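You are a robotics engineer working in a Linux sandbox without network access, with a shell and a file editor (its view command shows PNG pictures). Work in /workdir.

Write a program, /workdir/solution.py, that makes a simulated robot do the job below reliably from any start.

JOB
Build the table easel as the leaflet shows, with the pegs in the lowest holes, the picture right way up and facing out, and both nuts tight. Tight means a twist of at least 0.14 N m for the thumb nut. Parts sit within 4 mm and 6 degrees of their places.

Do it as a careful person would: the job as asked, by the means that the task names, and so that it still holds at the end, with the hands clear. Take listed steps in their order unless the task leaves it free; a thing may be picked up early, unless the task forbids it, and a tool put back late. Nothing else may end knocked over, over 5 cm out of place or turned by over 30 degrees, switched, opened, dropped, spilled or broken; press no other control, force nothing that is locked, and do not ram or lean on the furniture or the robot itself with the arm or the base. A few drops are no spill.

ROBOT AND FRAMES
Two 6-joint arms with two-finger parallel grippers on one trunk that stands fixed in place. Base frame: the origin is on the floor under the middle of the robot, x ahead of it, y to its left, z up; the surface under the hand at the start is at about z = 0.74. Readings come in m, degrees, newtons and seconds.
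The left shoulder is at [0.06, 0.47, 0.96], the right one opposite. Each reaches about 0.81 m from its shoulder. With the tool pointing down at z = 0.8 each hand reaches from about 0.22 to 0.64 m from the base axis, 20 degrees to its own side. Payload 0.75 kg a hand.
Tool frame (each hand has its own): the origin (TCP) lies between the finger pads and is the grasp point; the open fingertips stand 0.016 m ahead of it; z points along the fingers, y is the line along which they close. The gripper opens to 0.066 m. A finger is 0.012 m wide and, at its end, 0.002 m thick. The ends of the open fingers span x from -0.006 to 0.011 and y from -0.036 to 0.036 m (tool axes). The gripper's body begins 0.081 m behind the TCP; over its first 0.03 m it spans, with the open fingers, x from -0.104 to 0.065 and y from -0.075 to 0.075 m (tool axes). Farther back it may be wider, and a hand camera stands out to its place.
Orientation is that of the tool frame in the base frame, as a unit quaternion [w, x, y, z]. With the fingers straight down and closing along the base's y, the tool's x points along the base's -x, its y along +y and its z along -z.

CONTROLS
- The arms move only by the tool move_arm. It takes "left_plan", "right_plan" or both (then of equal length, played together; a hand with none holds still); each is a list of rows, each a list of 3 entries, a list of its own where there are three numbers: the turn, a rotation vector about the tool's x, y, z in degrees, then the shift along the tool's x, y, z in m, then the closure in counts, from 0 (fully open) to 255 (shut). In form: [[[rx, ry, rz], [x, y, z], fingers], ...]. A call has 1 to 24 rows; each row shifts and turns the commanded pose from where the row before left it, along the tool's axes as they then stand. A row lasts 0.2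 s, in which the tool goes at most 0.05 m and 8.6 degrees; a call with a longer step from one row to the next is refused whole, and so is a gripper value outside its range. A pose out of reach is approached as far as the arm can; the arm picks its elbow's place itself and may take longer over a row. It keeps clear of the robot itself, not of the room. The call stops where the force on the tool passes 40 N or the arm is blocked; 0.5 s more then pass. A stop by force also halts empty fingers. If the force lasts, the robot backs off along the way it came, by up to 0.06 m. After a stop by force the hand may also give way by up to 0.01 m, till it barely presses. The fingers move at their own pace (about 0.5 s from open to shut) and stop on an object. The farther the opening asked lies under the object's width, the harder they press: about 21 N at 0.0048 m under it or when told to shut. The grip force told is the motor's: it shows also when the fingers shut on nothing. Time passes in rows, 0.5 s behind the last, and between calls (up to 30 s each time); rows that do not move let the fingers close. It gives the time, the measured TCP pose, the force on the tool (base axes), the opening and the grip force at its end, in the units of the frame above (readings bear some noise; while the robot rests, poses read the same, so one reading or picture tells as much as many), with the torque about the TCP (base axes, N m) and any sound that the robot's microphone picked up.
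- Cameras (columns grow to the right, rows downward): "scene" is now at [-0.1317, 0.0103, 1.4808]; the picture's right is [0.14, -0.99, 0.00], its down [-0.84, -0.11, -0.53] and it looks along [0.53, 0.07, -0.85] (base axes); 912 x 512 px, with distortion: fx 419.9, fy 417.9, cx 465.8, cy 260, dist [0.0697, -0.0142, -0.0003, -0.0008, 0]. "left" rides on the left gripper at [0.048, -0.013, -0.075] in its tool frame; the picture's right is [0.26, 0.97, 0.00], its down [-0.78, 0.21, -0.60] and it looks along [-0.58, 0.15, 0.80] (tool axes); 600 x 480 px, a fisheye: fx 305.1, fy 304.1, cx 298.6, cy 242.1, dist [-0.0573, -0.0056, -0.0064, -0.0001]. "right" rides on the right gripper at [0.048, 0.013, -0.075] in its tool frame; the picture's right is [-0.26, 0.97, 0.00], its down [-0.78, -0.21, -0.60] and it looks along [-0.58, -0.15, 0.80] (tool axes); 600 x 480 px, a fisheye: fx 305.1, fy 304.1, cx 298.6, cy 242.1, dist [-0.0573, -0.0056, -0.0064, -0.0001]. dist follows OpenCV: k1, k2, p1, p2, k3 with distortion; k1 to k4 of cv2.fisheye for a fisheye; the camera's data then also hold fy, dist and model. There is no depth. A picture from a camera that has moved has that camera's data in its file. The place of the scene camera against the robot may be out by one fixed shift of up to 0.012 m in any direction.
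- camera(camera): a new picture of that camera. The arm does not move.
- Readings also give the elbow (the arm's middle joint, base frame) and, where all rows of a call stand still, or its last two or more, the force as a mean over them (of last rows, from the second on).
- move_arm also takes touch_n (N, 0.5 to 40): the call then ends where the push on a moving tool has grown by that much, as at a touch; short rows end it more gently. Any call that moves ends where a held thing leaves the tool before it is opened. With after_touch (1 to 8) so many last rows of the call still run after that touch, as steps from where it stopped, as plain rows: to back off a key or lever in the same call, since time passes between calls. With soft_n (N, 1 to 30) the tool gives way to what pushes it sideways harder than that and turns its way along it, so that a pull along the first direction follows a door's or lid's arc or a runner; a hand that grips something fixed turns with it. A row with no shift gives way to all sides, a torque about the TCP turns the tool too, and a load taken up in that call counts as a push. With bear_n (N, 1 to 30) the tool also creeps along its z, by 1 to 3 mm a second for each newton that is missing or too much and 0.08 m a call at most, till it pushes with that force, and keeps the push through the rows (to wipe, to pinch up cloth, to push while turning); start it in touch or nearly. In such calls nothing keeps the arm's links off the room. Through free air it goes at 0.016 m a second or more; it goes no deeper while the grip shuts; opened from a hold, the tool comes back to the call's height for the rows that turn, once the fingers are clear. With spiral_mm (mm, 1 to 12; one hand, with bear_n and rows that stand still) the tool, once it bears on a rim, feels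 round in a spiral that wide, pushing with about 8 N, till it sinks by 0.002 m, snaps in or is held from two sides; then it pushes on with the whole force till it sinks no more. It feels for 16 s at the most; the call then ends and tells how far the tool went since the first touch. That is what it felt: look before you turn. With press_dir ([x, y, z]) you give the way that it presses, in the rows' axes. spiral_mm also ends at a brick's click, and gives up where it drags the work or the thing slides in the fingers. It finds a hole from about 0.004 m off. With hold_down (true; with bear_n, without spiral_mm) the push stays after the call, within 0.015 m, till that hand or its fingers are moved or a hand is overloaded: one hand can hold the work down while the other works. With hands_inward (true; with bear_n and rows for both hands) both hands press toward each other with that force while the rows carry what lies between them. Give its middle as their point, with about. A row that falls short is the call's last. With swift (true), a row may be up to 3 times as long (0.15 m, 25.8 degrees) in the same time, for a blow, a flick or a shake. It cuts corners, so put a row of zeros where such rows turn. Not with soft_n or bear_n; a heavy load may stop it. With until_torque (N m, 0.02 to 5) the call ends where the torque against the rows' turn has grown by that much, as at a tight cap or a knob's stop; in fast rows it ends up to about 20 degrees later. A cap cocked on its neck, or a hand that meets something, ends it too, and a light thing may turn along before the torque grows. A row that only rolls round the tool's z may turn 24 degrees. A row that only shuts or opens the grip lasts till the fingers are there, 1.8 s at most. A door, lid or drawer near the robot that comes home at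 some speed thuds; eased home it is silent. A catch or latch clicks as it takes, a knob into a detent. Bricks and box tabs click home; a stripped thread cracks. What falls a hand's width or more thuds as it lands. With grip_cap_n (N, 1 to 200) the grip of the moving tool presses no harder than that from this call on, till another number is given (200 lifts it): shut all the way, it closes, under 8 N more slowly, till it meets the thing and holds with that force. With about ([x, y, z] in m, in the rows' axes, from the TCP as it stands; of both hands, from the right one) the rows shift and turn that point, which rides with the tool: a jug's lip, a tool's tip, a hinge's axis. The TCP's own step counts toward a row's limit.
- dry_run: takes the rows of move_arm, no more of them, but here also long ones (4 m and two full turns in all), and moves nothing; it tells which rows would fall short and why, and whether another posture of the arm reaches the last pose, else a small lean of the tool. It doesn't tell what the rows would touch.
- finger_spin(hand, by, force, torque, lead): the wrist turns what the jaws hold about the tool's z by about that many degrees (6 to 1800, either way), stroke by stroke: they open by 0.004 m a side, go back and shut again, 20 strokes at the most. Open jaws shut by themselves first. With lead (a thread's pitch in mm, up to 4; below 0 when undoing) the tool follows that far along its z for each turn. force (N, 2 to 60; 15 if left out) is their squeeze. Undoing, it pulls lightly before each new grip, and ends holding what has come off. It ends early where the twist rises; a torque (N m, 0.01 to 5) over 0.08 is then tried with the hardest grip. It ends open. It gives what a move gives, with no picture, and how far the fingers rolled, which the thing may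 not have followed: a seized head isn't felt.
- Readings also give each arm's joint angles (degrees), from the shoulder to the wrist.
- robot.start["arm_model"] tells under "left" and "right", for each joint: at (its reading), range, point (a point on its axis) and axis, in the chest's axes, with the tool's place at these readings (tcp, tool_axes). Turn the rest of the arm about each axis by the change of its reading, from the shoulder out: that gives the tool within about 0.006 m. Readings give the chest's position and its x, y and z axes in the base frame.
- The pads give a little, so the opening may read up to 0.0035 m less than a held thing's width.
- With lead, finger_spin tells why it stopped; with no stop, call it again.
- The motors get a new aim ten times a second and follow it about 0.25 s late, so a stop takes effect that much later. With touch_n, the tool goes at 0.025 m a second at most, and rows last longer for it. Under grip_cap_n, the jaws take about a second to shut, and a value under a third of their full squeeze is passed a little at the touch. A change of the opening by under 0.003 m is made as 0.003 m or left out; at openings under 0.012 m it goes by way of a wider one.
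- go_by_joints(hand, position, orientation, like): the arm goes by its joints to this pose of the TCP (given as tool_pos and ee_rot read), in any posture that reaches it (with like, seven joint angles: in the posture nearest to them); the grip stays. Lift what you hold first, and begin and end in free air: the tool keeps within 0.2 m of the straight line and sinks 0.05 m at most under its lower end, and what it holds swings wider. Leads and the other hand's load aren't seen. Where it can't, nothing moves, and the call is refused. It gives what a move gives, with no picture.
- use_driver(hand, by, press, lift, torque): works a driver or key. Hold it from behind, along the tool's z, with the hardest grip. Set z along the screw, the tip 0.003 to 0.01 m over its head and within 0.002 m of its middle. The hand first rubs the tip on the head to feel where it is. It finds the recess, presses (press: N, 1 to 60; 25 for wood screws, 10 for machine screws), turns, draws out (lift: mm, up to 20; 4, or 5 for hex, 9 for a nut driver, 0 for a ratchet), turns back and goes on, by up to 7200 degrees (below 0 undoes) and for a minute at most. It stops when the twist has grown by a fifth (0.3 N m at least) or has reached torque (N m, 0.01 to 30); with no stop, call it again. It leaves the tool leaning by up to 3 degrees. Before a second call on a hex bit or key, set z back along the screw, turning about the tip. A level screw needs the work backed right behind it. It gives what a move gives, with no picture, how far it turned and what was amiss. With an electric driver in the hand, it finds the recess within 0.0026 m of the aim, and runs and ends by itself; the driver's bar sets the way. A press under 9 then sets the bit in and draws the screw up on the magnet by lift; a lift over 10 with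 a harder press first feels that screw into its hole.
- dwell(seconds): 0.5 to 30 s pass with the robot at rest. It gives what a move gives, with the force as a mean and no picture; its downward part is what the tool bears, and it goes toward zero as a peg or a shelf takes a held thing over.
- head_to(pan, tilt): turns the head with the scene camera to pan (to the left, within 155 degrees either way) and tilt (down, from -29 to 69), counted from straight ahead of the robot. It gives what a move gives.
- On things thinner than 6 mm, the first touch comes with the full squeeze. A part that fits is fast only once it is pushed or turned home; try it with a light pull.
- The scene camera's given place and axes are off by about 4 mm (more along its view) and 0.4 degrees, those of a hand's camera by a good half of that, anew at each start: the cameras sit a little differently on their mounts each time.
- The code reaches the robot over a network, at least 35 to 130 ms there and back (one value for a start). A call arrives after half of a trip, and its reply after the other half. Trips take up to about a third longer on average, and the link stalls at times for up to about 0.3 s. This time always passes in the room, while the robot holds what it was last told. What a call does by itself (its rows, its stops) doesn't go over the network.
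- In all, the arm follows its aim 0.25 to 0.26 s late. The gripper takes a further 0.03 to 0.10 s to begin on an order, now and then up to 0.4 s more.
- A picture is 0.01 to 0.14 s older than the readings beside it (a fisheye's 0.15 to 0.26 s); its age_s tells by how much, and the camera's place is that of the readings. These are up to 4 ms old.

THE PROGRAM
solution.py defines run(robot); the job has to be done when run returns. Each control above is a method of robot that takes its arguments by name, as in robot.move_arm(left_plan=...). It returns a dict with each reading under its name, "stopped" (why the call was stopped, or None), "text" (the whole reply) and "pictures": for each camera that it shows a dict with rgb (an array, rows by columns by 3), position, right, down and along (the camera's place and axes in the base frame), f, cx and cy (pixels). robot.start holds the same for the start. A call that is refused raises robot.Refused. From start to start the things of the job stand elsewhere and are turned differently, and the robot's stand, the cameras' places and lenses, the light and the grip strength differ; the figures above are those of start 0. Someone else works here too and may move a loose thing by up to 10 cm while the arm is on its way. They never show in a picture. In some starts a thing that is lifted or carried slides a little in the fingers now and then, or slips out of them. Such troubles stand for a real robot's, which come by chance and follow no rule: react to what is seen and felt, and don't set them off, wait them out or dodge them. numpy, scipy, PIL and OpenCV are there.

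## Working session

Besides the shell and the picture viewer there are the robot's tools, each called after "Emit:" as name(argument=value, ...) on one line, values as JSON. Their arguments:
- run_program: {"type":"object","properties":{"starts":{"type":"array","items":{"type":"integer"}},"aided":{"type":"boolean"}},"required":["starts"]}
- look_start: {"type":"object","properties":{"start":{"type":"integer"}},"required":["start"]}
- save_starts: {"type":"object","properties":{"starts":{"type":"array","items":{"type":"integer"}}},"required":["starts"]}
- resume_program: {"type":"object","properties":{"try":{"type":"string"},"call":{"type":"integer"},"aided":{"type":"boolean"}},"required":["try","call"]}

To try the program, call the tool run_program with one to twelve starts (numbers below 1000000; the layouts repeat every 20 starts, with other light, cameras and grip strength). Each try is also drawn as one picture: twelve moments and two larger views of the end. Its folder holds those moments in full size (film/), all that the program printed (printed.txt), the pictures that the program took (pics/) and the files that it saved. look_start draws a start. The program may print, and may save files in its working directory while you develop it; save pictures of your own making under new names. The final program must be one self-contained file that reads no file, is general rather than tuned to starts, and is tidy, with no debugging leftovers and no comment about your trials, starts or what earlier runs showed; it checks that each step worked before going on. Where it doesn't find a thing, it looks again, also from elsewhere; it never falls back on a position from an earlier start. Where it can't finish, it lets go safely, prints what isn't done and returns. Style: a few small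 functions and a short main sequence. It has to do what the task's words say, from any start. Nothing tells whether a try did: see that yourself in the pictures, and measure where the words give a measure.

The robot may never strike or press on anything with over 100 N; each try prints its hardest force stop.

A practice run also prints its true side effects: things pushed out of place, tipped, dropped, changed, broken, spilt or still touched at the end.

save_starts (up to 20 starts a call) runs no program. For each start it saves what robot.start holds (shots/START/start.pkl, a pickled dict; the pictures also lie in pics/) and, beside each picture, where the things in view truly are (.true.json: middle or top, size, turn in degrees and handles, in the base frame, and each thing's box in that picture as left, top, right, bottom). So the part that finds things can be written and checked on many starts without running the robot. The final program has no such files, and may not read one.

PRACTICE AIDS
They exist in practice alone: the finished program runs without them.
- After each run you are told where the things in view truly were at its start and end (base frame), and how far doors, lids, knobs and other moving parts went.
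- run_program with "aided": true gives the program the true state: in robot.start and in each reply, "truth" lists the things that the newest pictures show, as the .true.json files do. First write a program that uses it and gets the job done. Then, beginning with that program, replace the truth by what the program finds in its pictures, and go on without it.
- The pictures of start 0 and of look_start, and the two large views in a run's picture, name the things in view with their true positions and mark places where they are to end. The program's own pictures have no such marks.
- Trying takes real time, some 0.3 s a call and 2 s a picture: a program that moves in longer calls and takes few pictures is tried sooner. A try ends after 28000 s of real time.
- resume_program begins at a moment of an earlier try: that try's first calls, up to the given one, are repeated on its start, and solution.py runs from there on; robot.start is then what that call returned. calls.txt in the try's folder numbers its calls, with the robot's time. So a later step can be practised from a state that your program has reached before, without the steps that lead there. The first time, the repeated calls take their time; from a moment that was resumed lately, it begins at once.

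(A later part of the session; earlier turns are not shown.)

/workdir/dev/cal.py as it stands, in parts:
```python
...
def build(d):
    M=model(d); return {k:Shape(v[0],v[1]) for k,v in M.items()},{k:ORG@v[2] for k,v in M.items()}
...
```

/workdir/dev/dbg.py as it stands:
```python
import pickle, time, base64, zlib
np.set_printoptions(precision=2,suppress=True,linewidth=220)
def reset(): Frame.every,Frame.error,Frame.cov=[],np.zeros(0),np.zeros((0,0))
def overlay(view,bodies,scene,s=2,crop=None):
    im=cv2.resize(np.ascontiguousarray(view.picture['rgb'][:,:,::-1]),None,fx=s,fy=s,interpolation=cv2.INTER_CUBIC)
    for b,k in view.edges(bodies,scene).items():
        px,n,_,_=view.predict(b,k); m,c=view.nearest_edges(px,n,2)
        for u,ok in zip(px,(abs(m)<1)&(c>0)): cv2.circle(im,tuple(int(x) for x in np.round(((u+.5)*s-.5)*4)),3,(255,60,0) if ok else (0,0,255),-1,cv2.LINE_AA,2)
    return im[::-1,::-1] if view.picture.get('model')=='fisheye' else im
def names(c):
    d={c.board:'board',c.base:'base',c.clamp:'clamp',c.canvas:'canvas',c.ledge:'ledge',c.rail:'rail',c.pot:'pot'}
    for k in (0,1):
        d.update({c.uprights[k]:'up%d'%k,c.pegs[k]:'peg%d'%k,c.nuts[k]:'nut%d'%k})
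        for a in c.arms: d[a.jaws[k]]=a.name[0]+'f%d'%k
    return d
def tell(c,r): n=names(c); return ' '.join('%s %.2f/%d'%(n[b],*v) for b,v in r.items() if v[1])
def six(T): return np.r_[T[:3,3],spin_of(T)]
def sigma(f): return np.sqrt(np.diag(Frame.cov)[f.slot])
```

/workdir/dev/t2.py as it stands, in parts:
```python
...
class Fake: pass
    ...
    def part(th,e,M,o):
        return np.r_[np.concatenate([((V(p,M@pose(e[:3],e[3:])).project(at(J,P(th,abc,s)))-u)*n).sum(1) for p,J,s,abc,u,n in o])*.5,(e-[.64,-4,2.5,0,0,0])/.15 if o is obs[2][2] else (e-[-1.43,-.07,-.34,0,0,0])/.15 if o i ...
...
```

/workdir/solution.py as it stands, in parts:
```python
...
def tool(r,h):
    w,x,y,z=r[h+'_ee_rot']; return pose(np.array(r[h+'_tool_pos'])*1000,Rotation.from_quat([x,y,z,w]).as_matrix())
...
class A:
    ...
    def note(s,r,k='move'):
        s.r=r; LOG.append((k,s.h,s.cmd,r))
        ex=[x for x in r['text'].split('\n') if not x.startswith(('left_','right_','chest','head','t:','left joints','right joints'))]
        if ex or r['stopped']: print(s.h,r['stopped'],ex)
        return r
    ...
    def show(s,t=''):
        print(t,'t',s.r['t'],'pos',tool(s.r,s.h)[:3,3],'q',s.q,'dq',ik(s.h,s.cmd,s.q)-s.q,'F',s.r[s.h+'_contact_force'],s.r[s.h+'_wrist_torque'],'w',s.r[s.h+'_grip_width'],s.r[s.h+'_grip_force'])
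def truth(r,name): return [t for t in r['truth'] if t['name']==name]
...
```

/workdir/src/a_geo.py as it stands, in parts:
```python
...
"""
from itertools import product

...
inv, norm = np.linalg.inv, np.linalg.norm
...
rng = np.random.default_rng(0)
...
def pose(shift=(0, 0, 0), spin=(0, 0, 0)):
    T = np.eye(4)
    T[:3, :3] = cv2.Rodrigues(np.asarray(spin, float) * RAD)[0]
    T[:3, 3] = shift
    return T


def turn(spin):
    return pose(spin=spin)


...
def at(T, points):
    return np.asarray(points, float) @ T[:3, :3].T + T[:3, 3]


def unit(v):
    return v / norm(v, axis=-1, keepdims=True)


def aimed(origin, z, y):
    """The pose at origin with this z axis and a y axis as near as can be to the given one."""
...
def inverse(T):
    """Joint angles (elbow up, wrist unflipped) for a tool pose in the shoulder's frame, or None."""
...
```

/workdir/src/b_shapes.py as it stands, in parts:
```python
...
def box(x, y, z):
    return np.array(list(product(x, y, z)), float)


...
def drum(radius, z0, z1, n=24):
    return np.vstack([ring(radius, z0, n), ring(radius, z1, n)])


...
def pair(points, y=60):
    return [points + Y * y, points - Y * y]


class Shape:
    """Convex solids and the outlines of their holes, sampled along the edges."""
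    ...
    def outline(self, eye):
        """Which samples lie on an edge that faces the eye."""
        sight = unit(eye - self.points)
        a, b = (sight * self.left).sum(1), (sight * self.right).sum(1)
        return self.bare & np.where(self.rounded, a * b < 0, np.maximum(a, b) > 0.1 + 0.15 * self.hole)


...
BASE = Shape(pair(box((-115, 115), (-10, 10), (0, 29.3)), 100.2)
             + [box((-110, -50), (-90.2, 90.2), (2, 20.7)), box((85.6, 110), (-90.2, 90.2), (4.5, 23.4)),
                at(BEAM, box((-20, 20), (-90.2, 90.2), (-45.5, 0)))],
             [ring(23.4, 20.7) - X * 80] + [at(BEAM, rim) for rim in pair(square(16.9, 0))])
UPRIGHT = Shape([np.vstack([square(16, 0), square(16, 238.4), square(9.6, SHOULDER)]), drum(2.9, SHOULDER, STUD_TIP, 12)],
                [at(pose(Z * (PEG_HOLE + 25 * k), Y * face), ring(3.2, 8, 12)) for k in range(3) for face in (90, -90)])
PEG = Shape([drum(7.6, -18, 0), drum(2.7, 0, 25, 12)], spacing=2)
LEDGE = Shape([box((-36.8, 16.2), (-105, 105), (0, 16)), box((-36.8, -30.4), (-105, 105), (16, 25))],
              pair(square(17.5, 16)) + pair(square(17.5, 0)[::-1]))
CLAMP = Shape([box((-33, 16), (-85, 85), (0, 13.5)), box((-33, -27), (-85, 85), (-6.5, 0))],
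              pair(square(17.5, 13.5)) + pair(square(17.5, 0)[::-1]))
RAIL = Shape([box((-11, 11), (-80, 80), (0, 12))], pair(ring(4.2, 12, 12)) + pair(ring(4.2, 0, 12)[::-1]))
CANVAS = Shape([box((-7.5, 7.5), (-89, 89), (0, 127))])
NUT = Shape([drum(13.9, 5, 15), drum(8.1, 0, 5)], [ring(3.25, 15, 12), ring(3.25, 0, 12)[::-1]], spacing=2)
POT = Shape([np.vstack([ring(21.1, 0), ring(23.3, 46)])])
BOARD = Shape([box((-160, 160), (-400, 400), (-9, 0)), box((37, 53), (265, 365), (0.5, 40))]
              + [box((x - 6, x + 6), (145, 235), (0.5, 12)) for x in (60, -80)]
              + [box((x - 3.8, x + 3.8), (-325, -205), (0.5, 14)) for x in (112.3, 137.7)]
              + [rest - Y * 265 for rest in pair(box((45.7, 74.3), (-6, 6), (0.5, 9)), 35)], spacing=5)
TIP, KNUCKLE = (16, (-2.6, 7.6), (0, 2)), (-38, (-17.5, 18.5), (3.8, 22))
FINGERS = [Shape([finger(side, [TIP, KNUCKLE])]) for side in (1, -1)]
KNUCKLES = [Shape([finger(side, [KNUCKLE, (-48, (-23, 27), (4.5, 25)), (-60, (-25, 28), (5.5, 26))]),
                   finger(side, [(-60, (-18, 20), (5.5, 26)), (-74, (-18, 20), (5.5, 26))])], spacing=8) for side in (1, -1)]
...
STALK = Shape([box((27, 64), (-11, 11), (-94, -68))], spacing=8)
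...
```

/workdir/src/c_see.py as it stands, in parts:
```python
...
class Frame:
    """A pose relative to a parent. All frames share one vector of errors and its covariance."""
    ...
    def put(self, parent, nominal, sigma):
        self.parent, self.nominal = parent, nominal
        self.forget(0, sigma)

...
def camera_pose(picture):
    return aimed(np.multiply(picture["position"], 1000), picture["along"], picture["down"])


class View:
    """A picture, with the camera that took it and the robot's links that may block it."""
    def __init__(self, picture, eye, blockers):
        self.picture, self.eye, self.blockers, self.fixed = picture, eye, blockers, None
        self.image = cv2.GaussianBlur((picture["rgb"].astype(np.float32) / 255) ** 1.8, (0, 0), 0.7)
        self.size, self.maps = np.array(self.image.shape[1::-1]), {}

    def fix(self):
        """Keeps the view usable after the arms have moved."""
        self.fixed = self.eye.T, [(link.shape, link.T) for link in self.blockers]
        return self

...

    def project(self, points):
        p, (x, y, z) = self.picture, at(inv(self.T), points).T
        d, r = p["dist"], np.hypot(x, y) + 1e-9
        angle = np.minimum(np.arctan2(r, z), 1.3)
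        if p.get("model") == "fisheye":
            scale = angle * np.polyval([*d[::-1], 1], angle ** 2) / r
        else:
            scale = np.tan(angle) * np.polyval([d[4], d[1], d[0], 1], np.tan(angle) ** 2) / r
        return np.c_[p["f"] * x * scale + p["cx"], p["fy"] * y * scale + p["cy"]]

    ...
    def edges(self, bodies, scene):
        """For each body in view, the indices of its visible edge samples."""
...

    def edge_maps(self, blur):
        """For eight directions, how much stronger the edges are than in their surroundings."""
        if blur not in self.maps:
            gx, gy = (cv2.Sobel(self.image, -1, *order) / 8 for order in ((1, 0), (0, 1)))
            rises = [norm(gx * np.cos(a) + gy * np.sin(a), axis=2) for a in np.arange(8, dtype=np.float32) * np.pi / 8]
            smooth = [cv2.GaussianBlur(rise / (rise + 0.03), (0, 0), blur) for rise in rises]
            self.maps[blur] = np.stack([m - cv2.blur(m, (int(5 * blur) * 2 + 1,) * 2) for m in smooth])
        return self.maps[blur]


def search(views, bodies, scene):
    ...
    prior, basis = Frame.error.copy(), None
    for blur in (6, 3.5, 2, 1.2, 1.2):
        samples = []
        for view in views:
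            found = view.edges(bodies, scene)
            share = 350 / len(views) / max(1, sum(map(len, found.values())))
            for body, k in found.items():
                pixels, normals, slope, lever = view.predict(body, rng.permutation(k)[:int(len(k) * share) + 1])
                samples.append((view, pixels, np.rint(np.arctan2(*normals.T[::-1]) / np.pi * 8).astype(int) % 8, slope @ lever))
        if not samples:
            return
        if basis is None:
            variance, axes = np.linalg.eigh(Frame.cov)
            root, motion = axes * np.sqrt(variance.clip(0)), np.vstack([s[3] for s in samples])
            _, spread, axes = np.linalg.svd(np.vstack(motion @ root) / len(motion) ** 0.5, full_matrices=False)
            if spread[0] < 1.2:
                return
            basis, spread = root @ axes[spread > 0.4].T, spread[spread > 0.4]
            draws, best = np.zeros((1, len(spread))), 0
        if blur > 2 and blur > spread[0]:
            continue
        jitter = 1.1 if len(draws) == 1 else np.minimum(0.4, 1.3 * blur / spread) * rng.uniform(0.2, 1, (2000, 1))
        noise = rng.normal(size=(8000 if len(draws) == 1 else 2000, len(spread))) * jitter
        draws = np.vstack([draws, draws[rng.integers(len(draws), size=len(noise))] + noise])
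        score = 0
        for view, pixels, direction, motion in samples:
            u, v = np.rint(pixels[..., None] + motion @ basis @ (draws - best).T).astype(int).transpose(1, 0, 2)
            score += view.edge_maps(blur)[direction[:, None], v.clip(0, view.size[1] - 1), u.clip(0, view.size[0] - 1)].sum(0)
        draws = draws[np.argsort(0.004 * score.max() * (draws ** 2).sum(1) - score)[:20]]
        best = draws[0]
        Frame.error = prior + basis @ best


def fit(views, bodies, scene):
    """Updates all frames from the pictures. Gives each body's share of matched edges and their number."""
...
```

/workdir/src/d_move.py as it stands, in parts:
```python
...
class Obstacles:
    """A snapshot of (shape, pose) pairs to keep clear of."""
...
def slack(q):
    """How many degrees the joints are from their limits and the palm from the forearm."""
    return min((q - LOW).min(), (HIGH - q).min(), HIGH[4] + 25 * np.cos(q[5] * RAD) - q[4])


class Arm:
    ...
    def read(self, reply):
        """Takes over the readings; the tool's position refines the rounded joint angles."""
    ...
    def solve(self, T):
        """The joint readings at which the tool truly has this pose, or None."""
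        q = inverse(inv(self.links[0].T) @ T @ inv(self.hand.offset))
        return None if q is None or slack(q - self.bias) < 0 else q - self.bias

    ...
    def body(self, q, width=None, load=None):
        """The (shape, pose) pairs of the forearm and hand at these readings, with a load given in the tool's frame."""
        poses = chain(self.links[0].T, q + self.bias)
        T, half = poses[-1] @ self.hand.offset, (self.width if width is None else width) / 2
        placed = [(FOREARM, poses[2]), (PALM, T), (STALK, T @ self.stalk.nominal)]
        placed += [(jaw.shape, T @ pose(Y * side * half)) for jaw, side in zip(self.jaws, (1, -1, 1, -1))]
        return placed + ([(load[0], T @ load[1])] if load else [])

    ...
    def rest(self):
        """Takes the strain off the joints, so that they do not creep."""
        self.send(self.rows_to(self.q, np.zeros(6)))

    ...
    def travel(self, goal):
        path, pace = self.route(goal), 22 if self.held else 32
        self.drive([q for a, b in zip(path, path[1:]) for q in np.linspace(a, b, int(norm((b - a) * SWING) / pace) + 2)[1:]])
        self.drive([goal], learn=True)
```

```bash
cd /workdir/src; python - <<'E'
s=open('b_shapes.py').read()
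s=s.replace("TIP, KNUCKLE = (16, (-2.6, 7.6), (0, 2)), (-38, (-17.5, 18.5), (3.8, 22))","TIP, KNUCKLE = (16.4, (-1.4, 9.1), (0, 0.6)), (-38, (-20.2, 19.7), (5.1, 25.3))")
s=s.replace("(-48, (-23, 27), (4.5, 25)), (-60, (-25, 28), (5.5, 26))","(-46, (-24, 27), (5, 28)), (-60, (-26, 29), (6, 28))")
s=s.replace("PEG = Shape([drum(7.6, -18, 0), drum(2.7, 0, 25, 12)], spacing=2)","PEG = Shape([drum(7.6, 0, 18), drum(2.7, -25, 0, 12)], spacing=2)")
open('b_shapes.py','w').write(s)
s=open('c_see.py').read()
s=s.replace('''        self.image = cv2.GaussianBlur((picture["rgb"].astype(np.float32) / 255) ** 1.8, (0, 0), 0.7)
        self.size, self.maps = np.array(self.image.shape[1::-1]), {}
''','''        self.size, self.maps = np.array(picture["rgb"].shape[1::-1]), {}

    @cached_property
    def image(self):
        return cv2.GaussianBlur((self.picture["rgb"].astype(np.float32) / 255) ** 1.8, (0, 0), 0.7)
''')
s=s.replace('''    def edge_maps(self, blur):
        """For eight directions, how much stronger the edges are than in their surroundings."""
''','''    def edge_strength(self, pixels, normals, blur):
        """How much stronger the edges across these normals are at these pixels than around them."""
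''')
s=s.replace('''        return self.maps[blur]
''','''        direction = np.rint(np.arctan2(normals[..., 1], normals[..., 0]) / np.pi * 8).astype(int) % 8
        u, v = np.moveaxis(np.rint(pixels).astype(int).clip(0, self.size - 1), -1, 0)
        return self.maps[blur][direction, v, u]
''')
s=s.replace("samples.append((view, pixels, np.rint(np.arctan2(*normals.T[::-1]) / np.pi * 8).astype(int) % 8, slope @ lever))","samples.append((view, pixels, normals, slope @ lever))")
s=s.replace('''        score = 0
        for view, pixels, direction, motion in samples:
            u, v = np.rint(pixels[..., None] + motion @ basis @ (draws - best).T).astype(int).transpose(1, 0, 2)
            score += view.edge_maps(blur)[direction[:, None], v.clip(0, view.size[1] - 1), u.clip(0, view.size[0] - 1)].sum(0)
''','''        score = sum(view.edge_strength(pixels + np.tensordot(draws - best, motion @ basis, (1, 2)), normals, blur).sum(1)
                    for view, pixels, normals, motion in samples)
''')
s=s.replace('''    def project(self, points):
        p, (x, y, z) = self.picture, at(inv(self.T), points).T
''','''    def project(self, points):
        p, (x, y, z) = self.picture, np.moveaxis(at(inv(self.T), points), -1, 0)
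''')
s=s.replace('''np.c_[p["f"] * x * scale + p["cx"], p["fy"] * y * scale + p["cy"]]''','''np.stack([p["f"] * x * scale + p["cx"], p["fy"] * y * scale + p["cy"]], -1)''')
open('c_see.py','w').write(s)
s=open('a_geo.py').read()
s=s.replace("from itertools import product","from functools import cached_property\nfrom itertools import product")
open('a_geo.py','w').write(s)
E
cat > e_world.py <<'E'
# ---------------------------------------------------------------- the work place

PLATFORM = Shape([box((-200, 188), (-700, 700), (600, 836))] + pair(drum(85, 836, 930, 8) + X * 60, 470), spacing=25)
SURROUNDINGS = Shape([box((-200, 600), (-900, 700), (-60, -9)), box((205, 315), (-255, -115), (-9, 18)),
                      box((-200, 200), (-900, -470), (-9, 60)),
                      np.vstack([box((180, 450), (-50, 520), [-9]), box((235, 450), (-50, 520), [265])])], spacing=25)
SNUG = (0.6, 0.6, 0.2, 0.2, 0.2, 0.3)


class Cell:
    """The robot and what it knows of the things before it."""

    def __init__(self, robot):
        self.robot, self.lenses = robot, robot.start["pictures"]
        self.left, self.right = self.arms = Arm(self, "left", 1), Arm(self, "right", -1)
        self.head = Frame(None, camera_pose(self.lenses["scene"]), (6, 6, 6, 0.35, 0.35, 0.35))
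        self.platform = Frame(None, pose(), 0, PLATFORM)
        self.board = board = Frame(None, pose((420, 0, 749)), (70, 50, 1, 0, 0, 2), BOARD)
        self.base = Frame(board, pose(X * 30), SNUG, BASE)
        self.uprights = [Frame(board, pose((125, y, 20), -Y * 90), 0.3, UPRIGHT) for y in (165, 215)]
        self.pegs = [Frame(board, pose((35.5, y, 27.8), -Y * 94), (0.4, 0.4, 0.6, 1, 1.5, 0), PEG) for y in (287, 343)]
        self.clamp = Frame(board, pose((-3.5, -265, 9.5)), SNUG, CLAMP)
        self.canvas = Frame(board, pose((125, -265, 0)), SNUG, CANVAS)
        self.scene = [board, self.base, self.clamp, self.canvas] + self.uprights + self.pegs
        self.ledge, self.rail, self.pot, *self.nuts = [Frame(board, pose(), 0, s) for s in (LEDGE, RAIL, POT, NUT, NUT)]

    def note(self, reply):
        for arm in self.arms:
            arm.read(reply)
        return reply

    def other(self, arm):
        return self.right if arm is self.left else self.left

    def obstacles(self, arm, *ignored):
        """What this arm has to keep clear of; with no arm, only the things."""
        things = self.scene + [self.platform] + (self.other(arm).bulk + [self.other(arm).stalk] if arm else [])
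        return Obstacles([(t.shape, t.T) for t in things if t not in ignored] + [(SURROUNDINGS, self.board.T)])

    def view(self, arm=None):
        """A new picture from an arm's camera or from the head."""
        name = arm.name if arm else "scene"
        picture = self.robot.camera(camera=name)["pictures"][name]
        blockers = self.left.bulk + self.right.bulk + [a.stalk for a in self.arms if a is not arm] + [self.platform]
        return View(picture, arm.eye if arm else self.head, blockers)

    def look(self, arms, *first):
        """Takes pictures with these arms; fits the named bodies one by one, then all the others."""
        for arm in arms:
            arm.rest()
        views, seen = [self.view(arm) for arm in arms], {}
        for bodies in first + ([b for b in self.scene if not any(b in group for group in first)],):
            seen.update(fit(views, bodies, self.scene))
        self.views = [view.fix() for view in views]
        return seen

    def viewpoints(self, arm, point, distances, obstacles, margin, count):
        """Free postures from which the arm's camera has the point in the clear part of its picture."""
        seat, found = inv(arm.hand.T) @ arm.eye.T, []
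        sight = inv(aimed(seat[:3, 3], (-0.33, -seat[1, 3] / 130, 0.94), Y))
        for _ in range(60 * count):
            back = unit(rng.normal(size=3) * (1, 1, 0.8) + Z * 0.5)
            q = arm.solve(aimed(point + back * rng.uniform(*distances), -back, rng.normal(size=3)) @ sight)
            if back[2] > -0.1 and q is not None and slack(q) > 8 and obstacles.gap(arm.body(q, OPEN)) > margin:
                view = View(self.lenses[arm.name], None, None)
                view.fixed = arm.tool(q) @ seat, [p for p in arm.body(q, OPEN) if p[0] is not STALK] + [(b.shape, b.T) for b in self.other(arm).bulk]
                found.append((q, view))
                if len(found) == count:
                    break
        return found

    def park(self, arm):
        home = arm.solve(aimed((290, 490 * arm.side, 1010), (0.1, 0, -1), Y))
        if abs(arm.q - home).max() > 4:
            arm.travel(home)


E
cat > f_find.py <<'E'
# ---------------------------------------------------------------- finding things

RESTS = {LEDGE: [((0, 0, 0), 0)], RAIL: [((0, 0, 0), 0), ((0, 0, 0), 9), (Y * 90, 11)], POT: [((0, 0, 0), -2)],
         NUT: [((0, 0, 0), -2), (Y * 90, 10)]}


def guesses(cell, part, views, centre, reach):
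    """Resting poses round the centre (in the board's frame), the likeliest first."""
    shape, board, found = part.shape, cell.board.T, []
    steps = np.arange(-reach, reach + 1, 5.0)
    spots = np.array([(x, y, 0) for x in steps + centre[0] for y in steps + centre[1] if abs(x) < 190 and abs(y) < 450])
    for spin, height in RESTS[shape]:
        round_ = shape in (POT, NUT) and not np.any(spin)
        for yaw in [0] if round_ else np.arange(0, 360, np.clip(500 / np.ptp(shape.corners, axis=0).max(), 4, 20)):
            T, score = pose(Z * height, Z * yaw) @ turn(spin), 0
            for view in views:
                k = np.flatnonzero(shape.outline(at(inv(board @ pose((*centre[:2], 0)) @ T), view.T[:3, 3])))
                k = k[np.linspace(0, len(k) - 1, 50).astype(int)]
                points = at(board, at(T, shape.points[k]) + spots[:, None]).astype(np.float32)
                pixels = view.project(points)
                along = view.project(points + shape.along[k] @ (board @ T)[:3, :3].T) - pixels
                score += view.edge_strength(pixels, along[..., ::-1] * (1, -1), 2).mean(1)
            found += [(score[k], pose(spots[k]) @ T) for k in np.argsort(-score)[:40 if round_ else 3]]
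    return [T for _, T in sorted(found, key=lambda f: -f[0])]


def locate(cell, part, views, centre, reach):
    """Looks for a part that lies somewhere round the centre and puts it in the scene. True if it is there."""
    if part in cell.scene:
        cell.scene.remove(part)
    obstacles, tried, best = cell.obstacles(None, cell.board), [], (0, None)
    tilt = 14 if part.shape in (POT, NUT) else 3
    for T in guesses(cell, part, views, centre, reach):
        alike = any(norm(at(T, part.shape.corners) - at(old, part.shape.corners), axis=1).max() < 12 for old in tried)
        if len(tried) < 8 and not alike and obstacles.gap([(part.shape, cell.board.T @ pose(Z * 4) @ T)]) > -5:
            tried.append(T)
            part.put(cell.board, T, (4, 4, 4, tilt, tilt, 4))
            share, count = fit(views, [part], cell.scene + [part])[part]
            if share * count / (count + 25) > best[0]:
                best = share * count / (count + 25), part.nominal @ part.offset
    if best[0] > 0.55:
        part.put(cell.board, best[1], (1.5, 1.5, 1.5, tilt / 3, tilt / 3, 1))
        cell.scene.append(part)
    return best[0] > 0.55


def calibrate(cell, arm):
    """Looks at the board from six unlike postures, which shows the arm's true geometry."""
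    been, views = [], []
    for turn_no in range(6):
        point = at(cell.board.T, (0, arm.side * (130, 200, 60, 300, 20, 260)[turn_no], 0))
        choice = cell.viewpoints(arm, point, (330, 380) if turn_no < 2 else (220, 320), cell.obstacles(arm), 29, 25)
        q, _ = max(choice, key=lambda c: min([norm(c[0] - old) for old in been] + [60]) * (c[1].T[2, 2] < -0.4)
                   * sum(map(len, c[1].edges(cell.scene, cell.scene).values())) ** 0.5)
        arm.travel(q)
        been.append(q)
        cell.look([arm], arm.jaws[:2])
        views += cell.views
    return views


def survey(cell):
    fit([cell.view()], cell.scene, cell.scene)
    for arm in cell.arms:
        cell.park(arm)
    views = {}
    for arm in cell.arms:
        views[arm] = calibrate(cell, arm)
        cell.park(arm)
    head = cell.view()
    fit([head], cell.scene, cell.scene)
    return views, head.fix()


E
cd ../dev; cat > hooks.py <<'E'
import io
CALLS=[0]; MOVES=[]; NOW=[0]; CELL=[None]; SHOTS=[0]; QUIET=[False]
class Spy:
    def __init__(s,robot): s.robot=robot; s.start=robot.start; s.Refused=robot.Refused; s.last=robot.start
    def __getattr__(s,name):
        def call(**kw):
            r=getattr(s.robot,name)(**kw); CALLS[0]+=1; NOW[0]=r.get('t',NOW[0])
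            if 'truth' in r and name=='camera': s.truth={**s.__dict__.get('truth',{}),kw['camera']:r['truth']}
            if name!='camera':
                s.last=r
                ex=[x for x in r['text'].split('\n') if not x.startswith(('left_','right_','chest','head','t:','left joints','right joints'))]
                if ex or r['stopped']: log('!!',r['stopped'],ex)
            return r
        return call
def log(*a): print('[%d %.0fs]'%(CALLS[0],NOW[0]),*a,flush=True)
class P(pickle.Pickler):
    def persistent_id(s,o):
        if isinstance(o,Spy): return 'ROBOT'
        if isinstance(o,Shape) or (isinstance(o,type) and o.__module__==Frame.__module__):
            for k,v in globals().items():
                if v is o: return k
                if k in('FINGERS','KNUCKLES') and o in v: return '%s[%d]'%(k,v.index(o))
def dumps(x): f=io.BytesIO(); P(f).dump(x); return f.getvalue()
def loads(b,robot=None):
    class U(pickle.Unpickler):
        def persistent_load(s,k): return robot if k=='ROBOT' else eval(k,globals())
    return U(io.BytesIO(b)).load()
def snap(c,tag='',extra=None):
    keep=c.lenses,getattr(c,'views',None); c.views=[]
    c.lenses={k:{**p,'rgb':np.zeros(p['rgb'].shape,np.uint8)} for k,p in c.lenses.items()}
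    open('snap_%d%s.pkl'%(CALLS[0],tag and '_'+tag),'wb').write(zlib.compress(dumps((c,Frame.every,Frame.error,Frame.cov,CALLS[0],extra)),1)); c.lenses,c.views=keep
def restore(b,robot=None):
    c,Frame.every,Frame.error,Frame.cov,CALLS[0],extra=loads(zlib.decompress(b),robot); CELL[0]=c; c.extra=extra; return c
def bare(v):
    w=View(v.picture,v.eye,v.blockers); w.fixed=v.fixed; return w
def hook():
    global fit
    look0,fit0,drive0=Cell.look,fit,Arm.drive
    def look(c,arms,*first):
        if SAVE: before=dumps((Frame.error,Frame.cov,[f.nominal for f in Frame.every]))
        r=look0(c,arms,*first); n=names(c)
        log('look',[a.name[0] for a in arms],tell(c,{b:v for b,v in r.items() if not first or any(b in g for g in first) or (v[1]>60 and v[0]<.5)}))
        cv2.imwrite('look_%04d.jpg'%CALLS[0],np.hstack([overlay(v,c.scene,c.scene,1.5) for v in c.views]),[cv2.IMWRITE_JPEG_QUALITY,85])
        return r
    def drive(a,path,learn=False,**kw):
        q0=a.q; drive0(a,path,learn,**kw); MOVES.append((a.name,q0,np.array(path[-3:]),inverse(inv(a.mount)@a.aim),a.q,learn,bool(a.held)))
    Cell.look,Arm.drive=look,drive
SAVE=False
def state(a,T=None,tag=''):
    r=a.cell.robot.last; e='' if T is None else six(inv(T)@a.hand.T)
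    log(tag,a.name[0],'err',e,'q',a.q.round(),'F',r[a.name+'_contact_force'],'w %.1f'%a.width)
def run(robot):
    import traceback
    hook(); robot=Spy(robot)
    if STATE: c=restore(base64.b64decode(STATE),robot); c.note(robot.start) if 'left_tool_pos' in robot.start else 0
    else: c=CELL[0]=Cell(robot)
    try: steps(c)
    except Exception: print(traceback.format_exc()[-900:])
    snap(c,'end'); pickle.dump(MOVES,open('moves.pkl','wb'))
E
cat > build.py <<'E'
"usage: build.py steps.py [snapshot]"
import sys,glob,base64
src=''.join(open(f).read() for f in sorted(glob.glob('/workdir/src/[a-y]_*.py')))
st=base64.b64encode(open(glob.glob(sys.argv[2])[0],'rb').read()).decode() if len(sys.argv)>2 else ''
open('/workdir/solution.py','w').write(src+open('/workdir/dev/dbg.py').read()+open('/workdir/dev/hooks.py').read()+open(sys.argv[1]).read()+'\nSTATE=%r\n'%st)
print(len(st),glob.glob(sys.argv[2]) if st else '')
E
cat > lib.py <<'E'
import glob,pickle,sys,json,time,os
for f in sorted(glob.glob('/workdir/src/[a-y]_*.py'))+['/workdir/dev/dbg.py','/workdir/dev/hooks.py']: exec(compile(open(f).read(),f,'exec'))
from tools import grid
def load(p): return restore(open(sorted(glob.glob('/workdir/runs/'+p))[-1],'rb').read())
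E
cat > s1.py <<'E'
def steps(c):
    views,head=survey(c)
    for a in c.arms: log(a.name,'bias',a.bias,'shoulder',Frame.error[a.links[0].slot][:3],'eye',Frame.error[a.eye.slot],'trim',a.trim.ravel())
    log('board',six(c.board.T))
    snap(c,'views',([[bare(v) for v in views[a]] for a in c.arms],bare(head)))
E
python build.py s1.py
```

```text
0 
```

Emit:
run_program(starts=[0,3], aided=true)

```text
start 0: the program ran to its end; ended at 151 s after 66 calls; force stops 0; side effects: none; picture: runs/010_start0/film.png
truly, at the start (base frame, m): easel upright middle [0.328, 0.215, 0.769], turned -90.0 degrees; ledge peg middle [0.378, 0.393, 0.777], turned -90.0 degrees; easel upright middle [0.328, 0.265, 0.769], turned -90.0 degrees; ledge peg middle [0.378, 0.337, 0.777], turned -90.0 degrees; canvas ledge middle [0.243, -0.215, 0.761], turned -90.0 degrees; flower canvas middle [0.464, -0.215, 0.812], turned -90.0 degrees; canvas clamp bar middle [0.327, -0.215, 0.762], turned -90.0 degrees; easel head rail middle [0.369, -0.235, 0.76], turned 92.0 degrees; blue dipper pot middle [0.445, 0.326, 0.772], turned 108.0 degrees; thumb nut middle [0.315, 0.319, 0.756], turned 177.0 degrees; thumb nut middle [0.325, 0.414, 0.756], turned 87.0 degrees; easel base middle [0.369, 0.05, 0.776], turned -90.0 degrees; easel work board middle [0.339, 0.05, 0.764], turned -90.0 degrees; easel leaflet middle [0.629, 0.321, 0.873], turned -95.0 degrees; blue tray middle [0.599, -0.135, 0.752], turned -90.0 degrees
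truly, at the end (base frame, m): easel upright middle [0.328, 0.215, 0.769], turned -90.0 degrees; ledge peg middle [0.378, 0.393, 0.777], turned -90.0 degrees; easel upright middle [0.328, 0.265, 0.769], turned -90.0 degrees; ledge peg middle [0.378, 0.337, 0.777], turned -90.0 degrees; canvas ledge middle [0.243, -0.215, 0.761], turned -90.0 degrees; flower canvas middle [0.464, -0.215, 0.812], turned -90.0 degrees; canvas clamp bar middle [0.327, -0.215, 0.762], turned -90.0 degrees; easel head rail middle [0.369, -0.235, 0.76], turned 92.0 degrees; blue dipper pot middle [0.445, 0.326, 0.772], turned 108.0 degrees; thumb nut middle [0.315, 0.319, 0.756], turned 177.0 degrees; thumb nut middle [0.325, 0.414, 0.756], turned 87.0 degrees; painted red t-shirt middle [0.327, -0.566, 0.772], its own corners (two of the hem, then the upper outer ends) [[0.248, -0.57, 0.741], [0.32, -0.562, 0.741], [0.376, -0.664, 0.741], [0.272, -0.489, 0.741]], the middle of its top edge [0.411, -0.588, 0.745], 21% lying open; fabric paint middle [0.324, -0.86, 0.831], turned -90.0 degrees; easel leaflet middle [0.629, 0.321, 0.873], turned -95.0 degrees; folded painted t-shirt middle [0.345, -0.855, 0.771], turned -89.0 degrees
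[10 22s] look ['l'] lf0 0.57/77 lf1 0.78/76
[14 31s] look ['l'] lf0 0.66/77 lf1 0.53/76
[18 40s] look ['l'] lf0 0.77/77 lf1 0.45/76
[23 49s] look ['l'] lf0 0.66/77 lf1 0.55/76
[27 58s] look ['l'] lf0 0.74/77 lf1 0.70/76
[31 66s] look ['l'] lf0 0.77/77 lf1 0.46/76
[38 81s] look ['r'] rf0 0.40/77 rf1 0.76/78
[44 98s] look ['r'] rf0 0.64/77 rf1 0.59/78
[49 112s] look ['r'] rf0 0.38/77 rf1 0.73/78
[53 119s] look ['r'] rf0 0.56/77 rf1 0.56/78
[58 132s] look ['r'] rf0 0.75/77 rf1 0.45/78
[63 146s] look ['r'] rf0 0.56/77 rf1 0.56/78
[66 151s] left bias [ 0.23  0.2  -0.46 -2.77 -3.54 -0.44] shoulder [-5.8   2.13 -0.09] eye [-0.76 -0.01  1.44 -0.14  0.03  0.02] trim [ 0.01  0.42  0.18 -0.06  0.02 -0.04  0.1   0.14 -0.02  0.25  0.16  0.17]
[66 151s] right bias [ 0.6   0.2  -0.15 -3.66  0.5  -3.32] shoulder [1.41 1.25 0.45] eye [-0.67 -0.58 -6.32 -0.29  0.12 -0.06] trim [ 0.23  0.63 -0.2  -0.42  0.11  0.36  0.3   0.39  0.05  0.44  0.09  0.44]
[66 151s] board [344.04  46.48 749.08   0.     0.    -0.45]

start 3: the program ran to its end; ended at 147 s after 70 calls; force stops 0; side effects: none; picture: runs/010_start3/film.png
truly, at the start (base frame, m): easel upright middle [0.428, 0.115, 0.769], turned -90.0 degrees; ledge peg middle [0.478, 0.293, 0.777], turned -90.0 degrees; easel upright middle [0.428, 0.165, 0.769], turned -90.0 degrees; ledge peg middle [0.478, 0.237, 0.777], turned -90.0 degrees; canvas ledge middle [0.312, -0.313, 0.761], turned 93.0 degrees; flower canvas middle [0.564, -0.315, 0.812], turned -90.0 degrees; canvas clamp bar middle [0.427, -0.315, 0.762], turned -90.0 degrees; easel head rail middle [0.499, -0.315, 0.764], turned -90.0 degrees; blue dipper pot middle [0.435, 0.367, 0.768], turned -60.0 degrees; thumb nut middle [0.311,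 0.259, 0.756], turned 78.0 degrees; thumb nut middle [0.358, 0.36, 0.751], turned 43.0 degrees; easel base middle [0.469, -0.05, 0.776], turned -90.0 degrees; easel work board middle [0.439, -0.05, 0.764], turned -90.0 degrees
truly, at the end (base frame, m): easel upright middle [0.428, 0.115, 0.769], turned -90.0 degrees; ledge peg middle [0.478, 0.293, 0.777], turned -90.0 degrees; easel upright middle [0.428, 0.165, 0.769], turned -90.0 degrees; ledge peg middle [0.478, 0.237, 0.777], turned -90.0 degrees; canvas ledge middle [0.312, -0.313, 0.761], turned 93.0 degrees; flower canvas middle [0.564, -0.315, 0.812], turned -90.0 degrees; canvas clamp bar middle [0.427, -0.315, 0.762], turned -90.0 degrees; easel head rail middle [0.499, -0.315, 0.764], turned -90.0 degrees; blue dipper pot middle [0.435, 0.367, 0.768], turned -60.0 degrees; thumb nut middle [0.311, 0.259, 0.756], turned 78.0 degrees; thumb nut middle [0.358, 0.36, 0.751], turned 43.0 degrees; painted red t-shirt middle [0.427, -0.666, 0.772], its own corners (two of the hem, then the upper outer ends) [[0.348, -0.67, 0.741], [0.42, -0.662, 0.741], [0.476, -0.764, 0.741], [0.372, -0.589, 0.741]], the middle of its top edge [0.511, -0.688, 0.745], 21% lying open
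[11 23s] look ['l'] lf0 0.78/80 lf1 0.72/78
[15 32s] look ['l'] lf0 0.75/80 lf1 0.45/78
[21 47s] look ['l'] lf0 0.76/80 lf1 0.60/78
[26 56s] look ['l'] lf0 0.51/80 lf1 0.74/78
[31 67s] look ['l'] lf0 0.72/80 lf1 0.77/78
[37 81s] look ['l'] lf0 0.71/80 lf1 0.79/78
[44 95s] look ['r'] rf0 0.45/78 rf1 0.78/79
[49 106s] look ['r'] rf0 0.19/78 rf1 0.56/79
[54 116s] look ['r'] rf0 0.54/78 rf1 0.56/79
[59 127s] look ['r'] rf0 0.42/78 rf1 0.49/79
[63 135s] look ['r'] rf0 0.74/78 rf1 0.59/79
[67 141s] look ['r'] rf0 0.42/78 rf1 0.72/79 peg0 0.49/63
[70 147s] left bias [-0.11  0.13 -0.55  0.68  1.61 -2.49] shoulder [ 1.57 -2.18  0.01] eye [ 1.02 -0.87  2.92  0.06 -0.1   0.01] trim [-0.1   0.32  0.2   0.1  -0.12 -0.24  0.18  0.15  0.22  0.31  0.11 -0.  ]
[70 147s] right bias [ 1.35  0.11 -0.7  -3.42  1.35 -4.37] shoulder [ 1.68 -1.29 -0.73] eye [ 0.11 -1.44 -1.26 -0.04  0.31  0.13] trim [ 0.18  0.27 -0.01 -0.26  0.01  0.22  0.25  0.27  0.14  0.53  0.07  0.32]
[70 147s] board [438.76 -51.98 749.28   0.     0.     0.1 ]
```

```bash
cd /workdir; ls runs | tail -2; cut -c1-250 runs/*_start3/printed.txt
```

```text
010_start0
010_start3
[11 23s] look ['l'] lf0 0.78/80 lf1 0.72/78
[15 32s] look ['l'] lf0 0.75/80 lf1 0.45/78
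[21 47s] look ['l'] lf0 0.76/80 lf1 0.60/78
[26 56s] look ['l'] lf0 0.51/80 lf1 0.74/78
[31 67s] look ['l'] lf0 0.72/80 lf1 0.77/78
[37 81s] look ['l'] lf0 0.71/80 lf1 0.79/78
[44 95s] look ['r'] rf0 0.45/78 rf1 0.78/79
[49 106s] look ['r'] rf0 0.19/78 rf1 0.56/79
[54 116s] look ['r'] rf0 0.54/78 rf1 0.56/79
[59 127s] look ['r'] rf0 0.42/78 rf1 0.49/79
[63 135s] look ['r'] rf0 0.74/78 rf1 0.59/79
[67 141s] look ['r'] rf0 0.42/78 rf1 0.72/79 peg0 0.49/63
[70 147s] left bias [-0.11  0.13 -0.55  0.68  1.61 -2.49] shoulder [ 1.57 -2.18  0.01] eye [ 1.02 -0.87  2.92  0.06 -0.1   0.01] trim [-0.1   0.32  0.2   0.1  -0.12 -0.24  0.18  0.15  0.22  0.31  0.11 -0.  ]
[70 147s] right bias [ 1.35  0.11 -0.7  -3.42  1.35 -4.37] shoulder [ 1.68 -1.29 -0.73] eye [ 0.11 -1.44 -1.26 -0.04  0.31  0.13] trim [ 0.18  0.27 -0.01 -0.26  0.01  0.22  0.25  0.27  0.14  0.53  0.07  0.32]
[70 147s] board [438.76 -51.98 749.28   0.     0.     0.1 ]
```

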